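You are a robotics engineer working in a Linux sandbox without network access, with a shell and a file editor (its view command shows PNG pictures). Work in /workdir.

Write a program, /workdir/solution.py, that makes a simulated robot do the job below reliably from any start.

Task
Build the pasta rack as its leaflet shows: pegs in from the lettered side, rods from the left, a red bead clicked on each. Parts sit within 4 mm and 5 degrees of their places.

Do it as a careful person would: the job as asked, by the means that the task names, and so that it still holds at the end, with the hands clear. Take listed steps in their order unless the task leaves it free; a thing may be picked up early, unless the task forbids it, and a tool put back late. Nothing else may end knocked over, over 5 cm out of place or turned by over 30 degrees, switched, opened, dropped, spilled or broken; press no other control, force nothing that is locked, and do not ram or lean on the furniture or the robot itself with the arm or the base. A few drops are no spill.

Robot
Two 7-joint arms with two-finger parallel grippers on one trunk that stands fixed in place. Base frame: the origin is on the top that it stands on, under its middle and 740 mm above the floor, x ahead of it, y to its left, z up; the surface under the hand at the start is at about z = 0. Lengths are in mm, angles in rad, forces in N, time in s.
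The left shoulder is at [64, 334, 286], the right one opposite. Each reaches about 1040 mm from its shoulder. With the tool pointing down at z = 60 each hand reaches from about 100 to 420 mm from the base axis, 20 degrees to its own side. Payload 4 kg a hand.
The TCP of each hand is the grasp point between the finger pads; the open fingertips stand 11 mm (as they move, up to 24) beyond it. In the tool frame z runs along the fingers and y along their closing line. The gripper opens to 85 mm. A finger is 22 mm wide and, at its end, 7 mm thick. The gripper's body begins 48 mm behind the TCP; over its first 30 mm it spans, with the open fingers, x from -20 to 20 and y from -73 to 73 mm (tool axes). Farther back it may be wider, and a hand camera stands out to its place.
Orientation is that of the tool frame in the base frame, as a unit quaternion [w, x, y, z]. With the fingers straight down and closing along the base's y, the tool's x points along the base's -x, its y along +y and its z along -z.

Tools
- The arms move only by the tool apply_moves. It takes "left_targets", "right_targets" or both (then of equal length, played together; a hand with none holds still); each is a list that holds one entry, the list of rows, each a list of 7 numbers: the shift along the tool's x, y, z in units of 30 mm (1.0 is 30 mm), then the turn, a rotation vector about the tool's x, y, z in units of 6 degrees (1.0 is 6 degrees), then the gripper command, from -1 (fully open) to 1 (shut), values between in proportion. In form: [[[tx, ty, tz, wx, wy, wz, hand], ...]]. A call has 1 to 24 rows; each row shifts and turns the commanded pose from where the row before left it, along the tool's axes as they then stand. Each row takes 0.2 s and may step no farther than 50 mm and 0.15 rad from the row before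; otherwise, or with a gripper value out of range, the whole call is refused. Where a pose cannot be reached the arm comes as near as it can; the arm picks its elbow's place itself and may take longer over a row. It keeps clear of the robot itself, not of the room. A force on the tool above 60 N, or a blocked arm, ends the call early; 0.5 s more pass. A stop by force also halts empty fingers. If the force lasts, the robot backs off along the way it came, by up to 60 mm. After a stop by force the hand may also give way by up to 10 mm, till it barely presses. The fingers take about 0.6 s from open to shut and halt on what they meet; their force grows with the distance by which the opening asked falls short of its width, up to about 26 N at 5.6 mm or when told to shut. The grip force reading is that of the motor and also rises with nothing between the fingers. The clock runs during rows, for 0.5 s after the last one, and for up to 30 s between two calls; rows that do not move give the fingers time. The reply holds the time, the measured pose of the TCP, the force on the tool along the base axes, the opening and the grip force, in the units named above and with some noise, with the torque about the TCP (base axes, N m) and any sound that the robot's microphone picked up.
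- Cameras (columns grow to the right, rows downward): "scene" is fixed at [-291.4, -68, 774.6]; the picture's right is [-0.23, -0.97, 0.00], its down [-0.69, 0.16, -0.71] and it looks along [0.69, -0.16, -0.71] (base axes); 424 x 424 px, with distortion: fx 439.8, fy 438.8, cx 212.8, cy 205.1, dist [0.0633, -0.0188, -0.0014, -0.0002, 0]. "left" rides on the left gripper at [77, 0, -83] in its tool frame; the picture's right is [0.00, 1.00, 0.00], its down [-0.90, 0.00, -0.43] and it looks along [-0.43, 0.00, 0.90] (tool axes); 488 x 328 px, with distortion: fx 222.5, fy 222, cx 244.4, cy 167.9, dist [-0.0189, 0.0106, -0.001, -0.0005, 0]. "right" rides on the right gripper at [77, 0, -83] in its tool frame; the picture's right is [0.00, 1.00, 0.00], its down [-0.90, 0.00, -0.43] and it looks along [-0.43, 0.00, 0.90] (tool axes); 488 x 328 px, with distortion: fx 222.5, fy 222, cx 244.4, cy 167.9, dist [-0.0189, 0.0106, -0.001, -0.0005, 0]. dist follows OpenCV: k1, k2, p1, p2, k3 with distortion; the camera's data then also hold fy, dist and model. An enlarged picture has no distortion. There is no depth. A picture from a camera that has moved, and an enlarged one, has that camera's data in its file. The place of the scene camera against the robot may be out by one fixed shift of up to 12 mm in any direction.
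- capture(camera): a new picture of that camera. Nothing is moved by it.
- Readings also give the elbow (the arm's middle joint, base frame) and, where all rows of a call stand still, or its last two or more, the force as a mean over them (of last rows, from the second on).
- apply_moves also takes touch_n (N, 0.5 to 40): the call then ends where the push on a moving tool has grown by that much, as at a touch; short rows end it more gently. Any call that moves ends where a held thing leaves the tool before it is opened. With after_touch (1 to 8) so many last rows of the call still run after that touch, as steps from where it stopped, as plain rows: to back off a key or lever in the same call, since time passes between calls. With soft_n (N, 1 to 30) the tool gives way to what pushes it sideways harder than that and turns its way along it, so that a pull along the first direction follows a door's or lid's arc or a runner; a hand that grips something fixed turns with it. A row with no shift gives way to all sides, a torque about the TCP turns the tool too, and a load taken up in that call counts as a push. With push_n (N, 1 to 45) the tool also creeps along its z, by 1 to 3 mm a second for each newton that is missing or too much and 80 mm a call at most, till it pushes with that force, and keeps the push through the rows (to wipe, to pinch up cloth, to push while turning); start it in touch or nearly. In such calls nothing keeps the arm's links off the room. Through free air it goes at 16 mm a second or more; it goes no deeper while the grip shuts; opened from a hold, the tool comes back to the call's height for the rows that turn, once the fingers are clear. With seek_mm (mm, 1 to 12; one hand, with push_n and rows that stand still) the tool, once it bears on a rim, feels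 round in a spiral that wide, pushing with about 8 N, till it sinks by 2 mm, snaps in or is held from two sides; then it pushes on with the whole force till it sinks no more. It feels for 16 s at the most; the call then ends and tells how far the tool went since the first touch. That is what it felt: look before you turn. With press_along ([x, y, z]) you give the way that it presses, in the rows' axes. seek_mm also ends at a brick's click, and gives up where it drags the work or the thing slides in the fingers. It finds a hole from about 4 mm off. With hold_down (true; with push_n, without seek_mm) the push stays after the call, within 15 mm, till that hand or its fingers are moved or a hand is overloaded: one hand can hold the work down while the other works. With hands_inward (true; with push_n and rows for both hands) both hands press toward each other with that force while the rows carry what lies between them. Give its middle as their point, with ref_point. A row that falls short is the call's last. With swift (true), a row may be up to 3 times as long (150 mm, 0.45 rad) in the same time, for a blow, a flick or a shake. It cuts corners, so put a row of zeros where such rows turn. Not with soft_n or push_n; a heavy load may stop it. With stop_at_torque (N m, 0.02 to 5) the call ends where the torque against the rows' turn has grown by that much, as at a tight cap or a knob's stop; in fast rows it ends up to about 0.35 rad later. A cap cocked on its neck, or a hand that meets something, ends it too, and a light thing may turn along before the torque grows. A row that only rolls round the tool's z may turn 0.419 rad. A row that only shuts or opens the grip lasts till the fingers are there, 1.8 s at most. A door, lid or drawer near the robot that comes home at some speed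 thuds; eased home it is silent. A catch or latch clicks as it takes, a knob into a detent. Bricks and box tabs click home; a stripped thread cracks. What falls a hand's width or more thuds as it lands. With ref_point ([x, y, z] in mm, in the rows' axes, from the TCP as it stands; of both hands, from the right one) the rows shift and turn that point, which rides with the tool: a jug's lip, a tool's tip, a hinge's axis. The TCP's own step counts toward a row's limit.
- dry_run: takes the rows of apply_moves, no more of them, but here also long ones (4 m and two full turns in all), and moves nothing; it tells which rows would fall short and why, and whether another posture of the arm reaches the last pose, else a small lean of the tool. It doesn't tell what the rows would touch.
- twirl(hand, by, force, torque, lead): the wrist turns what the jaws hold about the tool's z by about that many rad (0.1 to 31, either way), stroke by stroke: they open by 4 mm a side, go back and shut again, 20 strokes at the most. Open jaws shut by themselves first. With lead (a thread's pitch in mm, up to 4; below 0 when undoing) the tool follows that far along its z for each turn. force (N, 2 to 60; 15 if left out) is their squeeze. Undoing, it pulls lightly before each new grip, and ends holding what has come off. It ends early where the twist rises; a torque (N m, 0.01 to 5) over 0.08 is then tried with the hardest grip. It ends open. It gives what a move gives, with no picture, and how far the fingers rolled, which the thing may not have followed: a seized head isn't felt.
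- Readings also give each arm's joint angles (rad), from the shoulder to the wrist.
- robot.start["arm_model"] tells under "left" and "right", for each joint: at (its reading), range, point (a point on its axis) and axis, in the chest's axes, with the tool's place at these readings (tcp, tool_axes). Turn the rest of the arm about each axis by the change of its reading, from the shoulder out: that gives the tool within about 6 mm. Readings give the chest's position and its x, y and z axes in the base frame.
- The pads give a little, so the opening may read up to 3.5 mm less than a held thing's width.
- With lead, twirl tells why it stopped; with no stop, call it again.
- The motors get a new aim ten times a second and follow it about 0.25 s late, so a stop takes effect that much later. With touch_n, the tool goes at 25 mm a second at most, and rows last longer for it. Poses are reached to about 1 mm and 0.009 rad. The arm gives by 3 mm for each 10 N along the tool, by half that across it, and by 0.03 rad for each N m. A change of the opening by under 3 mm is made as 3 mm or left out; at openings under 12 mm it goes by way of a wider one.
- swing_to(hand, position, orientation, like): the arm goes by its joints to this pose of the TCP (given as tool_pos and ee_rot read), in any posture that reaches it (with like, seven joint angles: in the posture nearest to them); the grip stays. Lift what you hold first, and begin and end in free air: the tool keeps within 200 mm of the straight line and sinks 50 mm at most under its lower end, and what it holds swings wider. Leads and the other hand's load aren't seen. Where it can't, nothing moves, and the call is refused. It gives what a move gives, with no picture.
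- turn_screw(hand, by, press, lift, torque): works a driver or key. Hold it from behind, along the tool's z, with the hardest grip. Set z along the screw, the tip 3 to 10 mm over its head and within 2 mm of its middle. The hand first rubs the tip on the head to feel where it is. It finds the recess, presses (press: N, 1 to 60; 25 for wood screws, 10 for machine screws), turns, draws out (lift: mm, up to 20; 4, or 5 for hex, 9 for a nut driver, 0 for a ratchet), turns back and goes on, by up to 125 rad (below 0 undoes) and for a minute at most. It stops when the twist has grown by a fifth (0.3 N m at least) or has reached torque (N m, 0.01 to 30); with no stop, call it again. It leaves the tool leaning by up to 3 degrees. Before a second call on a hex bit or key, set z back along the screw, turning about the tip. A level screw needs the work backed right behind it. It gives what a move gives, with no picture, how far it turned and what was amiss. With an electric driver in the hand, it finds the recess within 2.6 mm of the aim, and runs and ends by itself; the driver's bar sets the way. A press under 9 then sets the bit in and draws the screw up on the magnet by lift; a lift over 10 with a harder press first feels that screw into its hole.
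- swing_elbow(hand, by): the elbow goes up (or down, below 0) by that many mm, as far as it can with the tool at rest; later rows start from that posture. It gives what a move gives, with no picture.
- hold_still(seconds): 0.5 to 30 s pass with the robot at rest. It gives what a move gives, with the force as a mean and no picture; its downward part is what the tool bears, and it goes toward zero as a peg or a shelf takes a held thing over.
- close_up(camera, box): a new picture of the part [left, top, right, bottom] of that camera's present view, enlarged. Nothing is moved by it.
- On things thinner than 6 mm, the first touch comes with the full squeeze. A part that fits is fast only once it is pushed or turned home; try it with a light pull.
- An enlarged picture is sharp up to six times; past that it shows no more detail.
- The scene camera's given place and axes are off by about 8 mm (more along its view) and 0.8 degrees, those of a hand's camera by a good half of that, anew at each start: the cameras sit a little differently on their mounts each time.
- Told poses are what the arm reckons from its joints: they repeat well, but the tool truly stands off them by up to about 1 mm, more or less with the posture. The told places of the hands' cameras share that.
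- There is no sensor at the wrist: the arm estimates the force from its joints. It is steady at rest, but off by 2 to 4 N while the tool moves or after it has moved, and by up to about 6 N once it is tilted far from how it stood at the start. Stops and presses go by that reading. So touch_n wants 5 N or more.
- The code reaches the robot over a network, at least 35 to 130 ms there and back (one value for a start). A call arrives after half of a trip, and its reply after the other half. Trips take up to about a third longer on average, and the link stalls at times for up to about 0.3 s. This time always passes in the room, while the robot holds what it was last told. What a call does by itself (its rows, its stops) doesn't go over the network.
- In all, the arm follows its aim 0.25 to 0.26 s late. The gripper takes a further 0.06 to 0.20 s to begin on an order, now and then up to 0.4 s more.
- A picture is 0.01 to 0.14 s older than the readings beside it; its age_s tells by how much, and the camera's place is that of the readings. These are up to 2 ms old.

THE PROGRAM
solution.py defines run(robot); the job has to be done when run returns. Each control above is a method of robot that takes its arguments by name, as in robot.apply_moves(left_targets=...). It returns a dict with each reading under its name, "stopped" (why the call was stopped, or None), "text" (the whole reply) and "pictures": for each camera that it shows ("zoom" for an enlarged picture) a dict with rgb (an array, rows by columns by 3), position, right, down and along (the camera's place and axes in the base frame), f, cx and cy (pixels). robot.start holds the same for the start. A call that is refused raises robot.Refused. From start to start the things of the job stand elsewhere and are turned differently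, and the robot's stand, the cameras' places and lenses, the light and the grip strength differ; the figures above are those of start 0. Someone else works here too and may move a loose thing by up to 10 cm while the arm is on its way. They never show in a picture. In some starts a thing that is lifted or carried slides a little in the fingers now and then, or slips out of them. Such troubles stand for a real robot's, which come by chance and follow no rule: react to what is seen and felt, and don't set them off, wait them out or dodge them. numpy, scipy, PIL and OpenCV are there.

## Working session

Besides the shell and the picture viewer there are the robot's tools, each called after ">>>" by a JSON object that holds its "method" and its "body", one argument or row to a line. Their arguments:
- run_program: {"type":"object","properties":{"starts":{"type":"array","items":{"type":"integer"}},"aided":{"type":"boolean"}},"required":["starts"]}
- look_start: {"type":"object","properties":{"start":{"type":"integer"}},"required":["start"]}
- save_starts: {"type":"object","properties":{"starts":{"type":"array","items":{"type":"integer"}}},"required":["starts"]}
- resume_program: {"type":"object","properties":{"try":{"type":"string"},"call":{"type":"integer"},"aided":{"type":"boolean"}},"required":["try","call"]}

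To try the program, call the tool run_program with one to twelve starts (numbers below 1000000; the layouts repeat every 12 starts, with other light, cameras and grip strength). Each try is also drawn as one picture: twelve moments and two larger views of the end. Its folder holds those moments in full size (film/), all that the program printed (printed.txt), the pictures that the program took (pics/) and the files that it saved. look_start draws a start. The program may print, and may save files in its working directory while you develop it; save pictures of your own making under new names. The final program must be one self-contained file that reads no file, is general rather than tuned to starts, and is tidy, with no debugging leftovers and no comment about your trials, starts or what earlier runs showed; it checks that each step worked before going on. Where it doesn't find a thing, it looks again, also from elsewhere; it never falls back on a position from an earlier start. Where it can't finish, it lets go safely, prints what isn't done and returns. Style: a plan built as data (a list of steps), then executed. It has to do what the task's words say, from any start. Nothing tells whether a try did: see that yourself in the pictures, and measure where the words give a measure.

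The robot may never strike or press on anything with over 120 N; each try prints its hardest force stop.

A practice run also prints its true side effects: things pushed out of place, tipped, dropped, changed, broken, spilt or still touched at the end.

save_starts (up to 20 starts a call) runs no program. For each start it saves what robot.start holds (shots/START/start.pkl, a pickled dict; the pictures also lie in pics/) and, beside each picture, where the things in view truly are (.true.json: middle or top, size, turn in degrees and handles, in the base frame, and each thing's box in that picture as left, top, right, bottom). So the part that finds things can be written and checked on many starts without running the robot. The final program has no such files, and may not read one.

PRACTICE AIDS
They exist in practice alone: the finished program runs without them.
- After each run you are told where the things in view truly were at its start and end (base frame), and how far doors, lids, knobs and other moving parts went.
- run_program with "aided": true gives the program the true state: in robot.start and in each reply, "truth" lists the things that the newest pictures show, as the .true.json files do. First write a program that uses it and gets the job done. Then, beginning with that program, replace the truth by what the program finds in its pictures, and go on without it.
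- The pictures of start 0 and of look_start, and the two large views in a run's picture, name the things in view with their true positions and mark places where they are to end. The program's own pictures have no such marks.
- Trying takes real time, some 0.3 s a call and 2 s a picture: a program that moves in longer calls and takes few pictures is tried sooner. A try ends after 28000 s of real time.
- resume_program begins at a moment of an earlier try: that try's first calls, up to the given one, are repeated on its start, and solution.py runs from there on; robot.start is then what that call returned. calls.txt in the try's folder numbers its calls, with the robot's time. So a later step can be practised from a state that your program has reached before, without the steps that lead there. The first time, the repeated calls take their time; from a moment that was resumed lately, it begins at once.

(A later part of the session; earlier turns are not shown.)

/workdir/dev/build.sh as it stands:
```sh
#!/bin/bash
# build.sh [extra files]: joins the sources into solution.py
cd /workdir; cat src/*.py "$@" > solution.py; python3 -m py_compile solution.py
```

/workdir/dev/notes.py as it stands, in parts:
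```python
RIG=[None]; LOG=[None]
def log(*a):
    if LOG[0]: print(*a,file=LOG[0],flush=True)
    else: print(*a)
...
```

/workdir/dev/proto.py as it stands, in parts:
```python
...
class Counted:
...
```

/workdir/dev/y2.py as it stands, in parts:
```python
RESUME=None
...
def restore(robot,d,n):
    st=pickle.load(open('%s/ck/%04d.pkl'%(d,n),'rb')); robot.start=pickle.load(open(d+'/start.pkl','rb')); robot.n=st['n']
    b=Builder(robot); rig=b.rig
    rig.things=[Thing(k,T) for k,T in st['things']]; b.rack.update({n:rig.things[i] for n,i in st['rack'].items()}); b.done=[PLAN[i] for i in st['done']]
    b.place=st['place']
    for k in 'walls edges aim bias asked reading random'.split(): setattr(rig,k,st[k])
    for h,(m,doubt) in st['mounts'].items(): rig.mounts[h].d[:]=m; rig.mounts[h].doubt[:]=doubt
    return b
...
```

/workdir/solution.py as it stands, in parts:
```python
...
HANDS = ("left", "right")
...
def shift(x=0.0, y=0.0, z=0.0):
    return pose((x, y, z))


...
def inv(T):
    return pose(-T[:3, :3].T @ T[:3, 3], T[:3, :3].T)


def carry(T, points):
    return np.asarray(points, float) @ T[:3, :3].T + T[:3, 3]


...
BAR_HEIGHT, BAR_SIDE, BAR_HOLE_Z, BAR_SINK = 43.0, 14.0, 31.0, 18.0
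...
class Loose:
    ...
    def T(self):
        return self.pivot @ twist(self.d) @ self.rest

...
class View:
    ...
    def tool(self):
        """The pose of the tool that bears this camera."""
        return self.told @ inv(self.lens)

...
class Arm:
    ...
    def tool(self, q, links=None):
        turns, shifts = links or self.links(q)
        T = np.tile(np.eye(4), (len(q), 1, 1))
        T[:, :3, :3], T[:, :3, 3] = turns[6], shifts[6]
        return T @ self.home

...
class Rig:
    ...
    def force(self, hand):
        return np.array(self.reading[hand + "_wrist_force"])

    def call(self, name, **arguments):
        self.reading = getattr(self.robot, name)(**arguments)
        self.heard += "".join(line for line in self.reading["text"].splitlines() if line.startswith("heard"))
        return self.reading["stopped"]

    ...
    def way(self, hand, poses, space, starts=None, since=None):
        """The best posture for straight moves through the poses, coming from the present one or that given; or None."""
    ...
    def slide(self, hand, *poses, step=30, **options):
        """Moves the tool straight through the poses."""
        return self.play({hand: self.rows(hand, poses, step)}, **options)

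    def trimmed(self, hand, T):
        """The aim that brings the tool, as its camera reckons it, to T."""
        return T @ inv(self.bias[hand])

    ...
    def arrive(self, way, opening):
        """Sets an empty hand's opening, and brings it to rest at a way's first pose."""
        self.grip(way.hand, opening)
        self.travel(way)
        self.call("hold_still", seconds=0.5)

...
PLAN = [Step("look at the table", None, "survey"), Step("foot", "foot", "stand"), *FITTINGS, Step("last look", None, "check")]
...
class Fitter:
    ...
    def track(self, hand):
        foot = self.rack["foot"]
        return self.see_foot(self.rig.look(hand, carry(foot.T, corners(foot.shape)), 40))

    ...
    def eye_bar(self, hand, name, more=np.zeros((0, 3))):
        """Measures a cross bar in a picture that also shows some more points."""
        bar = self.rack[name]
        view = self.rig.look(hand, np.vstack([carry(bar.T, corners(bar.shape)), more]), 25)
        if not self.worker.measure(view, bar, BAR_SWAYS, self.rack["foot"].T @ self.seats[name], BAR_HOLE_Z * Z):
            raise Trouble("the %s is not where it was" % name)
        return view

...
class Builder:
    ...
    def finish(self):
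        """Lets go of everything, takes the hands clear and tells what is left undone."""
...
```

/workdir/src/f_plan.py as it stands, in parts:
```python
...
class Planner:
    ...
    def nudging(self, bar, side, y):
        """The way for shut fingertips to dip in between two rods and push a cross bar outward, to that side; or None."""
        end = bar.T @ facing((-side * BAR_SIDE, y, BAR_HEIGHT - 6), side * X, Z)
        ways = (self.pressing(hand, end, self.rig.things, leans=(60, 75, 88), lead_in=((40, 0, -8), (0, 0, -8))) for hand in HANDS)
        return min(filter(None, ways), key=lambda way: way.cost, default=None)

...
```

```bash
cd /workdir; cat dev/y2.py; cat dev/proto.py | head -80; cat dev/lib.py; for s in 84 87 88; do ls runs/046_start$s/ck | tail -2; tail -1 runs/046_start$s/calls.txt; done
```

```text
RESUME=None
def checkpoint(b):
    rig=b.rig; th=rig.things
    st=dict(things=[(t.kind,t.T) for t in th],rack={n:th.index(t) for n,t in b.rack.items() if t in th},done=[[i for i,s in enumerate(PLAN) if s is p][0] for p in b.done],
        place=b.place,walls=rig.walls,edges=rig.edges,mounts={h:(m.d,m.doubt) for h,m in rig.mounts.items()},aim=rig.aim,bias=rig.bias,asked=rig.asked,
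        reading={k:v for k,v in rig.reading.items() if k!='pictures'},n=rig.robot.n,random=rig.random)
    if not os.path.exists('ck'): os.mkdir('ck')
    pickle.dump(st,open('ck/%04d.pkl'%rig.robot.n,'wb'))
def restore(robot,d,n):
    st=pickle.load(open('%s/ck/%04d.pkl'%(d,n),'rb')); robot.start=pickle.load(open(d+'/start.pkl','rb')); robot.n=st['n']
    b=Builder(robot); rig=b.rig
    rig.things=[Thing(k,T) for k,T in st['things']]; b.rack.update({n:rig.things[i] for n,i in st['rack'].items()}); b.done=[PLAN[i] for i in st['done']]
    b.place=st['place']
    for k in 'walls edges aim bias asked reading random'.split(): setattr(rig,k,st[k])
    for h,(m,doubt) in st['mounts'].items(): rig.mounts[h].d[:]=m; rig.mounts[h].doubt[:]=doubt
    return b
import os,traceback
_note=note
def note(tag,*a):
    if tag.startswith('STEP') and BUILDER[0]:
        checkpoint(BUILDER[0]); log('======== cpu %.0f'%time.process_time())
    _note(tag,*a)
BUILDER=[None]
def run(robot):
    robot=Counted(robot); LOG[0]=open('log.txt','w')
    b=restore(robot,*RESUME) if RESUME else Builder(robot)
    pickle.dump(robot.start,open('start.pkl','wb'))
    RIG[0]=b.rig; BUILDER[0]=b
    try:
        b.build(); b.finish()
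    except Exception:
        log(traceback.format_exc()); print(traceback.format_exc()[-900:])
    print('t=%.0f calls %d cpu %.0f'%(b.rig.reading['clock'],robot.n,time.process_time()))

import pickle,time
np.set_printoptions(precision=2, suppress=True, linewidth=170)
def lying(kind,x,y,yaw):
    # truth convention: z axis of the part lies along (sin yaw, -cos yaw)
    d=np.array([np.sin(np.radians(yaw)),-np.cos(np.radians(yaw)),0])
    mid,z={'post':(115,9),'peg':((PEG_SHANK-PEG_HEAD)/2,8),'rod':((ROD_SHAFT-ROD_HEAD)/2,18.5)}[kind]
    return Thing(kind,facing(np.array([x,y,z])-d*mid,d,Z))
def start10(rig):
    t=[Thing('foot',on_table(283.5,57.5,-93.8)),lying('post',521,-237,92+90*0),lying('post',460,-289,92),Thing('bar',on_table(393,-183,2)),Thing('bar',on_table(334,-255,-6)),
       lying('peg',249,-380,85),lying('peg',324,-465,108)]+[lying('rod',x,392.4,0) for x in (257,303,349,395,441)]+[Thing('bead',on_table(x,y,0)) for x,y in [(257,-128),(88,-181),(146,-208),(142,-350),(133,-302)]]
    for p in t[1:3]:
        m=p.middle; p.T=moved(turn(Z,-90)@moved(p.T,-m),m)
    t.append(Thing('leaflet',on_table(615,80,0),Shape().bulk((0,0,133),(200,470,266))))
    t.append(Thing('rest',on_table(349,401,0),Shape().bulk((0,80,7),(220,14,14)).bulk((0,-80,7),(220,14,14)).bulk((0,0,4),(20,160,8))))
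    rig.things=t; rig.walls=[(X,740),(-Y,720)]; rig.edges=[(-X,55),(Y,750)]
    rig.mounts['left'].pivot=twist(np.array([1.64,0.88,15.63,0.17,-0.35,-0.16]))
    rig.mounts['right'].pivot=twist(np.array([3.98,-0.74,-2.97,-0.36,0.15,-0.23]))
    return t
def watch(rig,hand,target,along,dist,downs=None):
    ways=[]
    sp=rig.space(hand,load=rig.load[hand],partner=rig.body(other(hand)))
    for d in downs or [X,-X,Y,-Y]:
        if np.linalg.norm(np.cross(unit(d),unit(along)))<.3: continue
        w=rig.way(hand,[rig.viewpoint(hand,np.array(target,float),along,dist,np.array(d,float))],sp)
        if w: ways.append(w)
    if not ways: print('no view',target,along); return False
    rig.travel(min(ways,key=lambda w:w.cost)); rig.call('hold_still',seconds=.5); return True
def vdump(v):
    d=dict(v.__dict__); d['mount']=v.mount.T; d.pop('slack'); d['blurred']={}; return d

def packed(r):
    r=dict(r)
    if r.get('pictures'): r['pictures']={k:dict(p,rgb=cv2.imencode('.png',np.asarray(p['rgb']),[cv2.IMWRITE_PNG_COMPRESSION,1])[1].tobytes()) for k,p in r['pictures'].items()}
    return r
def unpacked(r):
    if isinstance(r,dict) and r.get('pictures'): r['pictures']={k:dict(p,rgb=cv2.imdecode(np.frombuffer(p['rgb'],np.uint8),1)) for k,p in r['pictures'].items()}
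    return r
class Counted:
    def __init__(s,robot,n=0):
        s.r=robot; s.n=n; s.start=robot.start; s.Refused=robot.Refused; s.f=None
        if False: s.f=open('tape.pkl','wb'); pickle.dump(packed(robot.start),s.f)
    def __getattr__(s,name):
        f=getattr(s.r,name)
        def g(**k):
            try: r=f(**k); s.n+=1
            except s.Refused as e:
                if s.f: pickle.dump((name,k,str(e)),s.f); s.f.flush()
                raise
            if s.f: pickle.dump((name,k,packed(r)),s.f); s.f.flush()
            return r
        return g
class Tape:
    offline=True
    class Refused(Exception): pass
    def __init__(s,run):
        import glob
        s.f=open(glob.glob('/workdir/runs/%s*/tape.pkl'%run)[0],'rb'); s.start=unpacked(pickle.load(s.f))
    def __getattr__(s,name):
        def g(**k):
            n,kk,r=pickle.load(s.f); assert n==name,(n,name)
            if isinstance(r,str): raise s.Refused(r)
            return unpacked(r)
        return g
def say(rig,tag,hand):
    r=rig.reading
    txt=[l for l in r['text'].splitlines() if not l.startswith(('left_','right_','chest','clock','stopped')) and 'joints allow' not in l]
    print('#%d %s t=%.1f pos'%(rig.robot.n,tag,r['clock']),rig.tool(hand)[:3,3],'F',rig.force(hand),'M',r[hand+'_moment'],'open',rig.opening(hand),r[hand+'_grasp_force'],'|',r['stopped'],'|',txt)
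def save(rig,tag,**more):
    st=dict(start=rig.robot.start,things=[(t.kind,t.T) for t in rig.things],aim=rig.aim,asked=rig.asked,
            load={h:l and (rig.things.index(l[0]),l[1]) for h,l in rig.load.items()},n=rig.robot.n,more=more,reading={k:v for k,v in rig.reading.items() if k!='pictures'})
    pickle.dump(st,open('ck_%s.pkl'%tag,'wb')); print('CHECKPOINT',tag,rig.robot.n)
def begin(robot,ck=None):
    robot=Counted(robot)
    if ck:
        st=pickle.load(open(ck,'rb')); robot.start=st['start']; robot.n=st['n']
    rig=Rig(robot); t=start10(rig)
    if ck:
        for a,(k,T) in zip(t,st['things']): a.T=T
        rig.aim,rig.asked,rig.reading=st['aim'],st['asked'],st['reading']
import glob,pickle,sys,time,json
for _f in sorted(glob.glob('/workdir/src/*.py')): exec(compile(open(_f).read(),_f,'exec'))
np.set_printoptions(precision=2, suppress=True, linewidth=170)
def draw(sights,sc=2,gamma=1):
    v=sights[0].view
    im=cv2.resize((255*(v.rgb/255.)**gamma).astype(np.uint8),None,fx=sc,fy=sc,interpolation=cv2.INTER_CUBIC)
    for s in sights:
        p,_,_=s.outline()
        for u in v.pixels(carry(s.place(),p)): cv2.circle(im,tuple(int(a) for a in ((u+.5)*sc-.5)*16),16,(0,255,0),-1,cv2.LINE_AA,4)
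        if hasattr(s,'target'):
            for u,e in zip(s.target,s.errors()):
                if abs(e)>1: cv2.circle(im,tuple(int(a) for a in ((u+.5)*sc-.5)*16),16,(255,0,255),-1,cv2.LINE_AA,4)
    return im
def mont(ims,cols,out='/tmp/m.png'):
    h=max(i.shape[0] for i in ims);w=max(i.shape[1] for i in ims)
    m=np.zeros((h*(-(-len(ims)//cols)),w*cols,3),np.uint8)
    for k,i in enumerate(ims): m[k//cols*h:k//cols*h+i.shape[0],k%cols*w:k%cols*w+i.shape[1]]=i if i.ndim==3 else i[...,None]
    cv2.imwrite(out,m[...,::-1])
def dimfit(sights,looses,make,dims,names,reaches=(2,1,1,.7,.7),sig=3):
    """joint fit of poses and dimensions (dev only)"""
    dims=np.array(dims,float)
    for reach in reaches:
        for s in sights: s.shape=make(dims)[s.key]
        fit(sights,looses,(reach,))
        for s in sights: s.match(reach)
        free=[(l,k) for l in looses for k in range(6) if l.leeway[k]>0]
        err=lambda: np.concatenate([s.errors() for s in sights]); e=err(); J=[]
        for l,k in free:
            l.d[k]+=.01;J.append((err()-e)/.01);l.d[k]-=.01
        for k in range(len(dims)):
            d=dims.copy();d[k]+=.002;new=make(d);col=[]
            for s in sights:
                eye=inv(s.place())[:3,3]
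                P=np.vstack([new[s.key].marks[:,:3],new[s.key].outline(eye)[0]])
                if not len(s.points): continue
                from scipy.spatial import cKDTree
                idx=cKDTree(P).query(s.points)[1]; old=s.points; e0=s.errors(); ok=np.linalg.norm(P[idx]-old,axis=1)<.01
                s.points=P[idx]; col.append((s.errors()-e0)/.002*ok); s.points=old
            J.append(np.concatenate(col))
        J=np.array(J).T; lee=np.r_[[l.leeway[k] for l,k in free],[sig]*len(dims)]; now=np.r_[[l.d[k] for l,k in free],np.zeros(len(dims))]
        sc=np.concatenate([np.full(len(s.points),s.scale) for s in sights]);tr=np.concatenate([s.trust for s in sights]); st=np.zeros(len(lee))
        for sh in (1,.6,.4,.3,.25):
            w=tr/(1.5+.6*sc)**2/(1+((e+J@st)/np.maximum(sh*reach*sc,.6))**2)**2
            H=J.T@(J*w[:,None])+np.diag(lee**-2); st=-np.linalg.solve(H,J.T@(w*e)+now/lee**2)
        for (l,k),c in zip(free,st): l.d[k]+=c
        dims+=st[len(free):]
    for s in sights: s.shape=make(dims)[s.key]
    print('support',fit(sights,looses,(.7,)))
    for n,d,s in zip(names,dims,np.sqrt(np.diag(np.linalg.inv(H)))[len(free):]): print('  %s %.2f +- %.2f'%(n,d,s))
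    return dims
def vload(d):
    v=View.__new__(View); v.__dict__.update(d); v.mount=Loose(d['mount'],[0]*6); v.slack=Loose(np.eye(4),(0.3,0.3,0.3,.06,.06,.06)); return v
def picload(path):
    p=json.load(open(path+'.json')); p['rgb']=cv2.imread(path+'.png')[...,::-1].copy(); return p
class Shot:
    Refused=Exception
    def __init__(s,n): s.start=pickle.load(open('/workdir/shots/%d/start.pkl'%n,'rb'))
exec(open('/workdir/dev/notes.py').read())
class Stub:
    Refused=Exception; n=0
    def __init__(s,start): s.start=start
def load_views(path):
    start,dumps,reading=pickle.load(open(path,'rb')); rig=Rig(Stub(start)); rig.reading=reading; views=[]
    for d in dumps:
        v=vload(d); v.mount=rig.mounts[v.hand]; views.append(v)
    return rig,views
def chartpic(views,things,z=16):
    sh,w=layer(views,z); im=np.dstack([sh[...,1]*255,sh[...,0]*255,(w>0)*120]).astype(np.uint8); im=cv2.resize(im,None,fx=2,fy=2)
    for t in things:
        for c,h in t.shape.boxes:
            p=carry(t.T,c+h*np.array(list(itertools.product((-1,1),repeat=3))))[:,:2]
            cv2.polylines(im,[cv2.convexHull((((p-CORNER)/CELL+.5)*2)[:,::-1].astype(np.int32))],True,(0,200,0),1)
    return im[::-1,::-1]
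def load_world(d,views=True):
    w=pickle.load(open(d+'/world.pkl','rb')); rig,vs=load_views(d+'/views.pkl')
    for h,m in w['mounts'].items(): rig.mounts[h].d[:]=m
    rig.things=[Thing(k,T) for k,T in w['things']]; rig.walls,rig.edges=w['walls'],w['edges']
    return rig,vs
def load_ck(run,n):
    d='/workdir/runs/'+run
    st=pickle.load(open('%s/ck/%04d.pkl'%(d,n),'rb')); b=Builder(Stub(pickle.load(open(d+'/start.pkl','rb')))); rig=b.rig
    rig.things=[Thing(k,T) for k,T in st['things']]; b.rack.update({n:rig.things[i] for n,i in st['rack'].items()}); b.done=[PLAN[i] for i in st['done']]
    b.place=st['place']
    for k in 'walls edges aim bias asked reading random'.split(): setattr(rig,k,st[k])
    for h,(m,doubt) in st['mounts'].items(): rig.mounts[h].d[:]=m; rig.mounts[h].doubt[:]=doubt
    return b
class Fake:
    """kinematic stand-in for swings"""
    class Refused(Exception): pass
    def __init__(s,rig): s.rig=rig; s.start=rig.robot.start; s.n=0; s.travel=0; rig.robot=s; RIG[0]=None
    def set(s,hand,q):
        r=dict(s.rig.reading,stopped=None,text=''); T=s.rig.arms[hand].tool(np.array(q)[None])[0]; x,y,z,w=Rotation.from_matrix(T[:3,:3]).as_quat()
        s.travel+=np.abs(np.array(q)-s.rig.joints(hand)).max(); r[hand+'_joint angles']=list(q); r[hand+'_tool_pos']=T[:3,3]; r[hand+'_ee_rot']=[w,x,y,z]; s.n+=1; return r
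    def swing_to(s,hand,position,orientation,like): return s.set(hand,like)
    def hold_still(s,seconds): return dict(s.rig.reading,stopped=None,text='')
1920.pkl
2008.pkl
2037 3341.7 s swing_to
1003.pkl
1048.pkl
1062 1521.9 s swing_to
0846.pkl
0882.pkl
900 1375.0 s swing_to
```

```bash
cd /workdir; cat > dev/y3.py <<'EOF'

def truth_line(rig, tag):
    r = rig.robot.capture(camera='scene'); tr = r.get('truth')
    pickle.dump(tr, open('truth_%04d.pkl' % rig.robot.n, 'wb'))
    log('#%d TRUTH %s' % (rig.robot.n, tag))
def offsets(f, name):
    home = f.rack['foot'].T @ f.seats[name]
    return carry(inv(home) @ f.rack[name].T, [(0, y, BAR_HOLE_Z) for y in (-88, 88)])[:, 0]
def run(robot):
    robot=Counted(robot); LOG[0]=open('log.txt','w')
    b=restore(robot,*RESUME); RIG[0]=rig=b.rig; f=b.fitter
    try:
        rig.call('hold_still', seconds=0.5)
        log('resumed', [rig.tool(h)[:3,3]-rig.aim[h][:3,3] for h in HANDS])
        truth_line(rig, 'start')
        for name, side, y, beyond in [('left cross bar',-1,66,1),('left cross bar',-1,-66,1),('right cross bar',1,66,1),('right cross bar',1,-66,1),
                                      ('left cross bar',-1,22,3),('right cross bar',1,-22,3),('left cross bar',-1,-22,5)]:
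            bar=f.rack[name]; way=b.planner.nudging(bar,side,y)
            if not way: log('no way'); continue
            hand=way.hand; G=inv(bar.T)@np.array(way.poses)
            rig.arrive(way,0); f.track(hand); f.eye_bar(hand,name)
            log('EST before', name, y, offsets(f,name))
            home=f.rack['foot'].T@f.seats[name]
            rig.slide(hand, rig.trimmed(hand, bar.T@G[0]), step=10)
            log('dip', rig.slide(hand, rig.trimmed(hand, bar.T@G[1]), step=6, touch_n=8))
            off=carry(inv(home)@bar.T,(0,y,BAR_HOLE_Z))[0]
            log('push', rig.slide(hand, rig.trimmed(hand, bar.T@shift(x=side*beyond-off)@G[2]), step=2, touch_n=8), rig.force(hand))
            try:
                f.eye_bar(hand,name); log('EST pushed', offsets(f,name))
            except Trouble as e: log(e)
            truth_line(rig,'pushed %s %d %d'%(name,y,beyond))
            rig.slide(hand, rig.trimmed(hand, home@G[1]), step=2); rig.slide(hand, rig.trimmed(hand, home@G[0]), step=10)
            f.track(hand); f.eye_bar(hand,name); log('EST after', offsets(f,name))
            truth_line(rig,'after')
        b.done.append(PLAN[-1]); b.finish(); truth_line(rig,'end')
    except Exception:
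        log(traceback.format_exc()); print(traceback.format_exc()[-900:])
EOF
dev/build.sh dev/proto.py dev/notes.py dev/y2.py dev/y3.py; echo "RESUME=('/workdir/runs/046_start88',882)" >> solution.py; sed -n 880,884p runs/046_start88/calls.txt
```

```text
880 1351.1 s apply_moves
881 1352.5 s apply_moves
882 1352.7 s close_up
883 1352.9 s close_up
884 1353.1 s close_up
```

>>> {"method": "resume_program", "body": {
  "try": "046_start88",
  "call": 882,
  "aided": true
}}

```text
start 88: the program ran to its end; ended at 1473 s after 102 calls; force stops 1, the hardest at 88 N; side effects: none; picture: runs/047_start88/film.png
truly, at the start (base frame, mm): rack foot middle [282.0, 183.0, 27.0], turned 16.0 degrees; rack post middle [528.0, -208.0, 9.0], turned 101.0 degrees; cross bar middle [390.0, -105.0, 22.0], turned 1.0 degrees; locking peg middle [306.0, -298.0, 8.0], turned -86.0 degrees; rack post middle [443.0, -210.0, 9.0], turned 89.0 degrees; cross bar middle [310.0, -152.0, 22.0], turned -5.0 degrees; locking peg middle [260.0, -360.0, 8.0], turned -83.0 degrees; drying rod middle [169.0, 493.0, 19.0], turned 9.0 degrees; drying rod middle [214.0, 500.0, 19.0], turned 9.0 degrees; drying rod middle [260.0, 507.0, 19.0], turned 9.0 degrees; drying rod middle [305.0, 514.0, 19.0], turned 9.0 degrees; drying rod middle [351.0, 521.0, 19.0], turned 9.0 degrees; end bead middle [172.0, 1.0, 11.0], turned 11.0 degrees; end bead middle [237.0, -43.0, 11.0], turned -21.0 degrees; end bead middle [125.0, -43.0, 11.0], turned -134.0 degrees; end bead middle [171.0, -147.0, 11.0], turned -18.0 degrees
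truly, at the end (base frame, mm): rack foot middle [418.0, 215.0, 27.0], turned -64.0 degrees; rack post middle [367.0, 318.0, 135.0], turned 116.0 degrees; cross bar middle [442.0, 162.0, 251.0], turned 119.0 degrees; rack post middle [469.0, 111.0, 135.0], turned 116.0 degrees; cross bar middle [367.0, 318.0, 254.0], turned -64.0 degrees; locking peg middle [353.0, 312.0, 39.0], turned -66.0 degrees; drying rod middle [407.0, 234.0, 262.0], turned 30.0 degrees; drying rod middle [442.0, 263.0, 259.0], turned 44.0 degrees; drying rod middle [488.0, 269.0, 256.0], turned -158.0 degrees; drying rod middle [322.0, 218.0, 278.0], turned -146.0 degrees; drying rod middle [316.0, 220.0, 266.0], turned -152.0 degrees; end bead middle [299.0, 412.0, 11.0], turned -75.0 degrees; end bead middle [471.0, 106.0, 261.0], turned -154.0 degrees; end bead middle [505.0, 134.0, 252.0], turned 27.0 degrees; end bead middle [550.0, 141.0, 245.0], turned -152.0 degrees; leaflet middle [622.0, 256.0, 133.0], turned -81.0 degrees
Traceback (most recent call last):
  File "solution.py", line 3230, in run
    f.track(hand); f.eye_bar(hand,name); log('EST after', offsets(f,name))
                   ~~~~~~~~~^^^^^^^^^^^
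  File "solution.py", line 2481, in eye_bar
    raise Trouble("the %s is not where it was" % name)
<run_path>.Trouble: the left cross bar is not where it was
```

```bash
cd /workdir; cut -c1-200 runs/047_start88/log.txt | head -70; sed -n '880,990p' runs/047_start88/calls.txt | grep -v -e swing_to | head -20
```

```text
resumed [array([-0.4 , -0.06, -0.42]), array([-0.4 , -0.94, -0.63])]
#884 TRUTH start
#889 measure foot sup 0.74 0.77 n 98 [ 1.75  4.07  0.    0.    0.   -0.64] WIDE
#890 measure bar sup 0.98 0.94 n 116 [ 6.79  0.3  -0.69 -0.07  1.64 -0.78] 
EST before left cross bar 66 [5.59 7.98]
dip None
push None [-2.7  0.  -0.6]
#894 measure bar sup 0.99 0.96 n 91 [ 0.98  0.04 -0.31 -0.05  0.41  1.05] 
EST pushed [ 2.59 -0.63]
#895 TRUTH pushed left cross bar 66 1
#898 measure foot sup 0.90 0.72 n 61 [11.53  9.84  0.    0.    0.   -0.08] WIDE
#899 measure bar sup 0.98 0.94 n 115 [ 12.67 -12.79  -0.4   -0.03   1.07   1.16] WIDE
EST after [14.45 10.89]
#900 TRUTH after
no way
#908 measure foot sup 0.16 0.18 n 55 [ 1.83 -0.5   0.    0.    0.   -0.81] 
#909 measure bar sup 0.94 0.84 n 131 [ 11.34 -13.81  -0.14   0.09  -0.3    0.24] WIDE
EST before right cross bar 66 [11.7  10.97]
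dip None
push None [-0.2  0.8 -1.4]
#913 measure bar sup 0.97 0.94 n 108 [ 12.02 -13.67  -1.39  -0.11  -3.18   0.23] WIDE
EST pushed [12.36 11.67]
#914 TRUTH pushed right cross bar 66 1
#917 measure foot sup 0.88 0.87 n 25 [-11.03 -13.29   0.     0.     0.    -0.81] WIDE
#918 measure bar sup 0.96 0.91 n 147 [-0.42 -0.04 -0.19  0.06 -0.36  1.35] WIDE
EST after [ 1.64 -2.49]
#919 TRUTH after
#923 measure foot sup 0.97 0.93 n 83 [-0.73  0.95  0.    0.    0.    0.98] 
#924 measure bar sup 0.99 0.99 n 121 [ 0.63 -1.28 -0.77  0.02 -2.37  0.43] 
EST before right cross bar -66 [ 1.29 -0.03]
dip None
push None [-0.6  2.3 -1. ]
#928 measure bar sup 1.00 1.00 n 101 [ 1.21 -1.31 -0.66  0.02 -1.45  0.59] 
EST pushed [2.11 0.3 ]
#929 TRUTH pushed right cross bar -66 1
#932 measure foot sup 0.90 0.75 n 84 [-0.14 -0.1   0.    0.    0.    0.08] 
#933 measure bar sup 1.00 0.99 n 122 [ 0.83 -1.33 -0.73  0.03 -2.24  0.57] 
EST after [ 1.71 -0.04]
#934 TRUTH after
#942 measure foot sup 0.96 0.92 n 107 [ 0.94 -1.65  0.    0.    0.   -0.24] 
#943 measure bar sup 1.00 1.00 n 158 [ 0.62  0.63  0.08 -0.04  0.05  0.92] 
EST before left cross bar 22 [ 2.04 -0.79]
dip None
push None [ 0.7  1.1 -0.8]
#947 measure bar sup 0.95 0.90 n 120 [-1.45  0.73 -0.19 -0.22 -2.03  0.89] 
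EST pushed [-0.1  -2.81]
#948 TRUTH pushed left cross bar 22 3
#951 measure foot sup 0.88 0.82 n 108 [-0.09 -0.17  0.    0.    0.   -0.07] 
#952 measure bar sup 0.99 0.99 n 158 [ 0.41  0.65  0.23 -0.1   0.04  1.01] 
EST after [ 1.96 -1.14]
#953 TRUTH after
#958 measure foot sup 0.96 0.85 n 119 [ 0.11  1.27  0.    0.    0.   -0.23] 
#959 measure bar sup 0.98 0.85 n 254 [ 0.85  0.79  0.03 -0.26 -0.21  0.6 ] 
EST before right cross bar -22 [ 1.77 -0.06]
dip None
push None [-1.6  2.6 -1.8]
#963 measure bar sup 0.99 0.97 n 154 [ 3.9   1.4   0.13 -0.2   0.3   0.68] 
EST pushed [4.95 2.85]
#964 TRUTH pushed right cross bar -22 3
#967 measure foot sup 0.97 0.87 n 123 [ 0.23  0.19  0.    0.    0.   -0.05] 
#968 measure bar sup 0.97 0.82 n 249 [ 0.58  1.05 -0.26 -0.33 -0.21  0.48] 
EST after [ 1.31 -0.16]
#969 TRUTH after
#974 measure foot sup 0.96 0.89 n 58 [-0.3   0.02  0.    0.    0.    0.36] 
#975 measure bar sup 0.96 0.92 n 159 [ 0.3  -1.01 -0.59  0.28  1.95  0.77] 
EST before left cross bar -22 [ 1.47 -0.87]
dip None
push stopped in row 6 (right hand): the force on the tool passed its limit at 88 N (the readings are from after the stop); the commanded pose is now the measured one [-3.2 -1.8  1.8]
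#979 measure bar sup 0.32 0.26 n 215 [-1.06 -2.06 -0.22 -0.32 -0.01 -1.  ] 
the left cross bar is not where it was
880 1351.1 s apply_moves
881 1352.5 s apply_moves
882 1352.7 s close_up
883 1353.8 s hold_still
884 1353.9 s capture
885 1355.2 s apply_moves
888 1360.9 s hold_still
889 1361.0 s close_up
890 1361.8 s close_up
891 1362.8 s apply_moves
892 1365.7 s apply_moves
893 1368.2 s apply_moves
894 1368.3 s close_up
895 1368.5 s capture
896 1370.2 s apply_moves
897 1371.8 s apply_moves
898 1371.9 s close_up
899 1372.8 s close_up
900 1373.4 s capture
901 1375.3 s apply_moves
```

View /workdir/runs/047_start88/film.png

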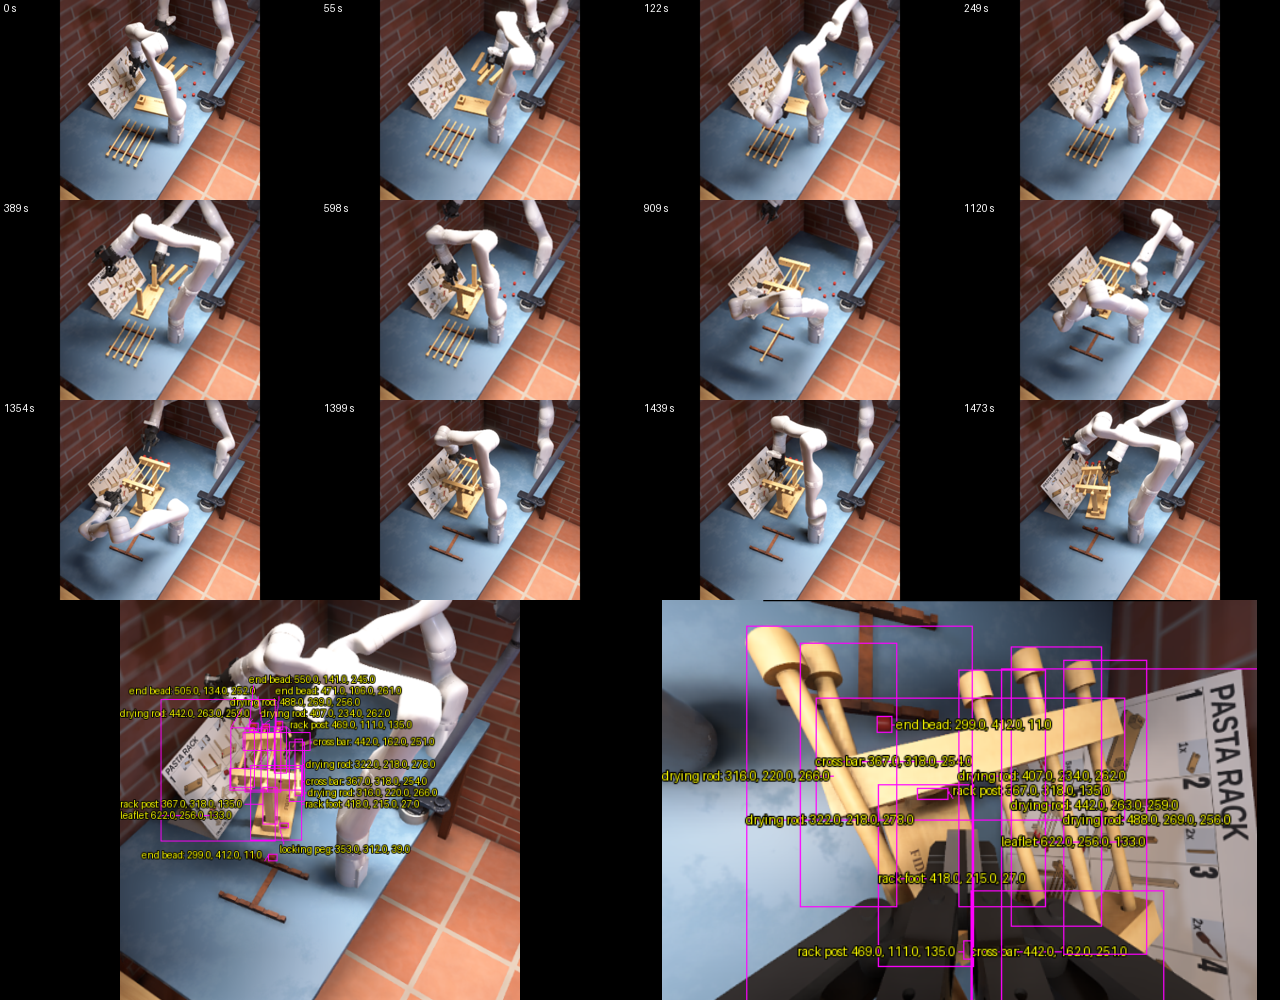

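```bash
cd /workdir; python - <<'EOF'
import pickle,glob,numpy as np
fs=sorted(glob.glob('runs/047_start88/truth_*.pkl'))
t=pickle.load(open(fs[0],'rb')); print(type(t), t[0] if isinstance(t,list) else str(t)[:600])
EOF
```

```text
<class 'list'> {'name': 'rack foot', 'centre': [368.0, 173.0, 27.0], 'size': [300.0, 130.0, 54.0], 'yaw': -82.0, 'tilt': 0, 'foot_top_z': [0.0, 54.0]}
```

```bash
cd /workdir; cat > dev/tr.py <<'EOF'
import pickle,glob,numpy as np,sys
np.set_printoptions(precision=1,suppress=True,linewidth=170)
def show(t):
    foot=[x for x in t if x['name']=='rack foot']
    if not foot: return 'no foot'
    foot=foot[0]; a=np.radians(foot['yaw']); R=np.array([[np.cos(a),np.sin(a),0],[-np.sin(a),np.cos(a),0],[0,0,1]])
    out='foot %s %s t%s'%(foot['centre'][:2],foot['yaw'],foot['tilt'])
    for n,k in (('cross bar','bar'),('drying rod','rod'),('end bead','bead')):
        ps=sorted([(R@(np.array(x['centre'])-foot['centre']),x) for x in t if x['name']==n],key=lambda p:p[0][0 if k=='bar' else 1])
        out+=' | %s '%k+' '.join(('%.1f,%.0f(%.0f,t%s)'%(p[0],p[1],(x['yaw']-foot['yaw']+90)%180-90,x['tilt']) if k=='bar' else '%.0f'%p[0]) for p,x in ps)
    return out
if __name__=='__main__':
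    for f in sorted(glob.glob('/workdir/runs/%s/truth_*.pkl'%sys.argv[1])): print(f[-8:-4],show(pickle.load(open(f,'rb'))))
EOF
python dev/tr.py 047_start88
```

```text
0884 foot [368.0, 173.0] -82.0 t0 | bar -112.1,-0(-1,t1) 115.3,1(0,t0) | rod -2 -4 -3 1 1 | bead 141 139 139 144
0895 foot [368.0, 173.0] -82.0 t0 | bar -118.2,-1(1,t1) 111.2,1(0,t1) | rod -4 -7 -7 -7 -8 | bead 138 136 136
0900 foot [368.0, 173.0] -82.0 t0 | bar -114.1,-0(1,t0) 115.3,1(0,t0) | rod -1 -3 -3 -3 -4 | bead 142 140 139 139
0914 foot [368.0, 173.0] -82.0 t0 | bar -114.1,-0(1,t0) 115.3,1(0,t0) | rod -1 -3 -3 -3 -4 | bead 142 140 139 139
0919 foot [368.0, 173.0] -82.0 t0 | bar -114.1,-0(1,t0) 115.1,-0(1,t0) | rod -0 -3 -3 -3 -4 | bead 142 140 139 140
0929 foot [368.0, 173.0] -82.0 t0 | bar -114.1,-0(1,t0) 116.2,1(1,t0) | rod -0 -2 -2 -3 -4 | bead 143 141 140 140
0934 foot [368.0, 173.0] -82.0 t0 | bar -115.1,0(1,t0) 115.1,-0(1,t0) | rod -0 -2 -3 -3 -5 | bead 142 140 140 139
0948 foot [368.0, 173.0] -82.0 t0 | bar -117.2,-1(1,t1) 113.1,0(1,t1) | rod -3 -5 -5 -6 -7 | bead 137 137
0953 foot [368.0, 173.0] -82.0 t0 | bar -115.1,0(1,t0) 115.1,-0(1,t0) | rod -0 -2 -3 -3 -5 | bead 140 139
0964 foot [368.0, 173.0] -82.0 t0 | bar -112.1,-0(1,t1) 118.2,1(1,t1) | rod 2 1 0 0 -1 | bead 144 143
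0969 foot [368.0, 173.0] -82.0 t0 | bar -115.1,0(1,t0) 115.1,-0(1,t0) | rod -1 -2 -3 -4 -5 | bead 141 140 140 139
0980 foot [418.0, 215.0] -64.0 t0 | bar -114.5,-4(0,t4) 73.9,-6(4,t2) | rod -37 -30 -28 -29 -17 | bead 115 -176 114 126
```

```bash
cd /workdir; python - <<'EOF'
s=open('dev/y3.py').read()
a=s.index("        for name, side, y, beyond in"); b=s.index("        b.done.append")
s=s[:a]+'''        for name, side, y in [('left cross bar',-1,66),('right cross bar',1,-66),('right cross bar',1,22),('left cross bar',-1,-22)]:
            bar=f.rack[name]; way=b.planner.nudging(bar,side,y)
            if not way: log('no way'); continue
            hand=way.hand; G=inv(bar.T)@np.array(way.poses)
            rig.arrive(way,0); f.eye_bar(hand,name)
            log('EST before', name, y, hand, offsets(f,name), G[2][:3,2], G[2][:3,3])
            home=f.rack['foot'].T@f.seats[name]
            rig.slide(hand, rig.trimmed(hand, bar.T@G[0]), step=10)
            log('dip', rig.slide(hand, rig.trimmed(hand, bar.T@G[1]), step=6, touch_n=8))
            off=carry(inv(home)@bar.T,(0,y,BAR_HOLE_Z))[0]; T0=bar.T
            for beyond in (2,3,4,5,6,7):
                log('push', beyond, rig.slide(hand, rig.trimmed(hand, T0@shift(x=side*beyond-off)@G[2]), step=2, touch_n=8), rig.force(hand))
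                f.eye_bar(hand,name); log('EST pushed', offsets(f,name))
                truth_line(rig,'pushed %s %d %d'%(name,y,beyond))
            rig.slide(hand, rig.trimmed(hand, home@G[1]), step=2); rig.slide(hand, rig.trimmed(hand, home@G[0]), step=10)
            f.eye_bar(hand,name); log('EST after', offsets(f,name))
            truth_line(rig,'after')
'''+s[b:]
open('dev/y3.py','w').write(s)
EOF
dev/build.sh dev/proto.py dev/notes.py dev/y2.py dev/y3.py; echo "RESUME=('/workdir/runs/046_start88',882)" >> solution.py
```

```text
(no output)
```

>>> {"method": "resume_program", "body": {
  "try": "046_start88",
  "call": 882,
  "aided": true
}}

```text
start 88: the program ran to its end; ended at 1454 s after 122 calls; force stops 0; side effects: none; picture: runs/048_start88/film.png
truly, at the start (base frame, mm): rack foot middle [282.0, 183.0, 27.0], turned 16.0 degrees; rack post middle [528.0, -208.0, 9.0], turned 101.0 degrees; cross bar middle [390.0, -105.0, 22.0], turned 1.0 degrees; locking peg middle [306.0, -298.0, 8.0], turned -86.0 degrees; rack post middle [443.0, -210.0, 9.0], turned 89.0 degrees; cross bar middle [310.0, -152.0, 22.0], turned -5.0 degrees; locking peg middle [260.0, -360.0, 8.0], turned -83.0 degrees; drying rod middle [169.0, 493.0, 19.0], turned 9.0 degrees; drying rod middle [214.0, 500.0, 19.0], turned 9.0 degrees; drying rod middle [260.0, 507.0, 19.0], turned 9.0 degrees; drying rod middle [305.0, 514.0, 19.0], turned 9.0 degrees; drying rod middle [351.0, 521.0, 19.0], turned 9.0 degrees; end bead middle [172.0, 1.0, 11.0], turned 11.0 degrees; end bead middle [237.0, -43.0, 11.0], turned -21.0 degrees; end bead middle [125.0, -43.0, 11.0], turned -134.0 degrees; end bead middle [171.0, -147.0, 11.0], turned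 -18.0 degrees
truly, at the end (base frame, mm): rack foot middle [368.0, 173.0, 27.0], turned -82.0 degrees; rack post middle [351.0, 286.0, 135.0], turned 98.0 degrees; cross bar middle [385.0, 58.0, 254.0], turned 98.0 degrees; locking peg middle [372.0, 57.0, 39.0], turned -82.0 degrees; rack post middle [385.0, 58.0, 135.0], turned 98.0 degrees; cross bar middle [351.0, 287.0, 254.0], turned -82.0 degrees; locking peg middle [338.0, 285.0, 39.0], turned -82.0 degrees; drying rod middle [368.0, 176.0, 262.0], turned 8.0 degrees; drying rod middle [411.0, 182.0, 262.0], turned 8.0 degrees; drying rod middle [455.0, 188.0, 262.0], turned 8.0 degrees; drying rod middle [324.0, 170.0, 262.0], turned 8.0 degrees; drying rod middle [281.0, 164.0, 262.0], turned -172.0 degrees; end bead middle [345.0, 28.0, 262.0], turned 8.0 degrees; end bead middle [301.0, 22.0, 262.0], turned -172.0 degrees
The rack is built.
```

```bash
cd /workdir; r=$(ls -d runs/048*); grep -v -e measure -e TRUTH $r/log.txt | cut -c1-150 | paste - - | head -40; python dev/tr.py $(basename $r)
```

```text
resumed [array([-0.4 ,  0.04, -0.42]), array([-0.3 , -0.94, -0.73])]	EST before left cross bar 66 right [0.89 5.18] [-0.5   0.3  -0.81] [34.41 61.29 49.94]
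dip None	push 2 None [-3.6  0.4  0.6]
EST pushed [-0.77 -1.65]	push 3 None [-3.6  0.3  0.8]
EST pushed [-1.32 -2.42]	push 4 None [-3.1  0.6  0.6]
EST pushed [-2.27 -3.51]	push 5 None [-3.  -0.3  0.5]
EST pushed [-2.82 -4.15]	push 6 None [-3.3 -1.2  1.4]
EST pushed [-3.34 -4.8 ]	push 7 None [-2.1 -2.3  1.5]
EST pushed [-3.83 -5.48]	EST after [ 0.49 -0.58]
EST before right cross bar -66 left [ 0.28 -0.54] [ 0.5  -0.3  -0.81] [-34.41 -61.29  49.94]	dip None
push 2 None [-1.   1.6  0.2]	EST pushed [2.72 1.77]
push 3 None [ 0.3  1.7 -2.5]	EST pushed [3.6  2.71]
push 4 None [ 0.   2.8 -2.2]	EST pushed [4.03 2.93]
push 5 None [-1.2  4.4 -0.9]	EST pushed [5.08 3.69]
push 6 None [-0.1  4.2 -1.5]	EST pushed [5.29 3.86]
push 7 None [-0.7  5.8 -1.4]	EST pushed [6.14 3.9 ]
EST after [ 0.53 -1.1 ]	EST before right cross bar 22 left [ 0.54 -1.33] [ 0.5  -0.3  -0.81] [-34.41  26.71  49.94]
dip None	push 2 None [-0.6  3.3 -0.6]
EST pushed [2.71 1.24]	push 3 None [-1.   3.9 -0.3]
EST pushed [3.7  4.03]	push 4 None [-1.1  3.8 -0.2]
EST pushed [3.6  4.12]	push 5 None [-1.3  4.6 -1.5]
EST pushed [3.31 4.98]	push 6 None [-1.6  6.9 -1.3]
EST pushed [4.37 6.13]	push 7 None [-1.7  6.8 -1.3]
EST pushed [4.38 6.24]	EST after [-0.37  1.48]
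EST before left cross bar -22 right [0.24 1.78] [-0.5   0.3  -0.81] [ 34.41 -26.71  49.94]	dip None
push 2 None [-3.2 -1.6  2. ]	EST pushed [-2.29 -0.45]
push 3 None [-2.8 -1.3  1.7]	EST pushed [-3.9  -1.59]
push 4 None [-2.7 -1.6  1.8]	EST pushed [-4.51 -1.73]
push 5 None [-4.3 -2.1  2.2]	EST pushed [-5.23 -2.35]
push 6 None [-4.1 -3.4  1.7]	EST pushed [-5.97 -3.08]
push 7 None [-3.4 -3.   1.8]	EST pushed [-6.06 -3.03]
EST after [-0.45  2.26]	
0884 foot [368.0, 173.0] -82.0 t0 | bar -112.1,-0(-1,t1) 115.3,1(0,t0) | rod -2 -4 -3 1 1 | bead 141 139 139 144
0894 foot [368.0, 173.0] -82.0 t0 | bar -116.1,0(1,t0) 113.1,0(0,t0) | rod -3 -5 -5 -5 -6 | bead 140 137 137 138
0897 foot [368.0, 173.0] -82.0 t0 | bar -117.2,-1(1,t1) 112.1,0(0,t1) | rod -3 -6 -6 -6 -7 | bead 139 137 137 138
0900 foot [368.0, 173.0] -82.0 t0 | bar -118.2,-1(1,t1) 111.2,1(0,t1) | rod -4 -7 -7 -7 -8 | bead 138 136 136 137
0903 foot [368.0, 173.0] -82.0 t0 | bar -119.2,-0(1,t1) 111.2,1(1,t1) | rod -5 -6 -7 -8 -9 | bead 138 136 136 136
0906 foot [368.0, 173.0] -82.0 t0 | bar -119.2,-0(1,t1) 111.2,1(1,t1) | rod -5 -6 -7 -8 -9 | bead 137 136 135 135
0909 foot [368.0, 173.0] -82.0 t0 | bar -120.1,1(1,t1) 110.2,1(1,t1) | rod -6 -7 -8 -9 -10 | bead 137 136 135 135
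0913 foot [368.0, 173.0] -82.0 t0 | bar -115.1,0(1,t0) 115.3,1(1,t0) | rod -1 -2 -3 -4 -5 | bead 142 141 140 139
0925 foot [368.0, 173.0] -82.0 t0 | bar -112.1,-0(1,t1) 118.4,2(1,t1) | rod 2 1 0 -1 -2 | bead 144 143 144 143
0928 foot [368.0, 173.0] -82.0 t0 | bar -111.2,-1(1,t1) 119.2,0(1,t1) | rod 3 2 1 0 -1 | bead 145 144 143 143
0931 foot [368.0, 173.0] -82.0 t0 | bar -111.2,-1(1,t1) 119.4,1(1,t1) | rod 3 2 1 0 -1 | bead 146 146 145 144
0934 foot [368.0, 173.0] -82.0 t0 | bar -110.2,-1(1,t1) 120.5,2(1,t1) | rod 4 3 2 1 0 | bead 147 146 145 144
0937 foot [368.0, 173.0] -82.0 t0 | bar -110.2,-1(1,t1) 120.3,1(1,t1) | rod 4 3 2 1 0 | bead 147 147 146 145
0940 foot [368.0, 173.0] -82.0 t0 | bar -109.3,-2(2,t1) 120.3,1(2,t1) | rod 5 4 3 1 0 | bead 149 147 146 145
0944 foot [368.0, 173.0] -82.0 t0 | bar -115.3,-1(1,t0) 115.3,1(1,t0) | rod -0 -2 -3 -4 -5 | bead 142 141 140 139
0953 foot [368.0, 173.0] -82.0 t0 | bar -112.3,-1(1,t1) 118.2,1(1,t1) | rod 2 1 -0 -1 -2 | bead 144 143 142 142
0956 foot [368.0, 173.0] -82.0 t0 | bar -111.3,-2(1,t1) 119.2,0(1,t1) | rod 3 2 2 1 0 | bead 145 145 144 144
0959 foot [368.0, 173.0] -82.0 t0 | bar -111.3,-2(1,t1) 119.2,0(1,t1) | rod 3 2 2 1 0 | bead 145 144 144 144
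0962 foot [368.0, 173.0] -82.0 t0 | bar -110.3,-2(0,t1) 120.2,0(0,t1) | rod 2 2 2 1 1 | bead 145 145 145 145
0965 foot [368.0, 173.0] -82.0 t0 | bar -110.2,-1(0,t1) 120.2,0(0,t1) | rod 3 3 3 2 2 | bead 146 145 146 146
0968 foot [368.0, 173.0] -82.0 t0 | bar -110.2,-1(0,t1) 121.2,0(0,t1) | rod 3 3 3 2 2 | bead 146 145 146 146
0972 foot [368.0, 173.0] -82.0 t0 | bar -114.3,-1(0,t0) 116.2,1(0,t0) | rod -2 -2 -2 -3 -3 | bead 141 140 140 141
0982 foot [368.0, 173.0] -82.0 t0 | bar -117.4,-2(0,t1) 113.1,0(0,t0) | rod -4 -5 -5 -5 -5 | bead 138 138
0985 foot [368.0, 173.0] -82.0 t0 | bar -118.4,-2(0,t1) 112.1,0(0,t1) | rod -6 -6 -6 -6 -6 | bead 137 137
0988 foot [368.0, 173.0] -82.0 t0 | bar -118.4,-2(0,t1) 112.1,0(0,t1) | rod -6 -6 -6 -6 -7 | bead 136 137
0991 foot [368.0, 173.0] -82.0 t0 | bar -119.2,-0(0,t1) 111.2,1(0,t1) | rod -7 -7 -7 -7 -7 | bead 135 136
0994 foot [368.0, 173.0] -82.0 t0 | bar -119.2,-0(0,t1) 111.2,1(0,t1) | rod -8 -8 -7 -7 -7 | bead 135 136
0997 foot [368.0, 173.0] -82.0 t0 | bar -120.3,-1(0,t1) 111.2,1(0,t1) | rod -8 -8 -8 -8 -8 | bead 135 136
1001 foot [368.0, 173.0] -82.0 t0 | bar -115.3,-1(0,t0) 116.2,1(0,t0) | rod -3 -3 -3 -3 -3 | bead 140 141
1004 foot [368.0, 173.0] -82.0 t0 | bar -115.3,-1(0,t0) 116.2,1(0,t0) | rod -3 -3 -3 -3 -3 | bead 140 140
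```

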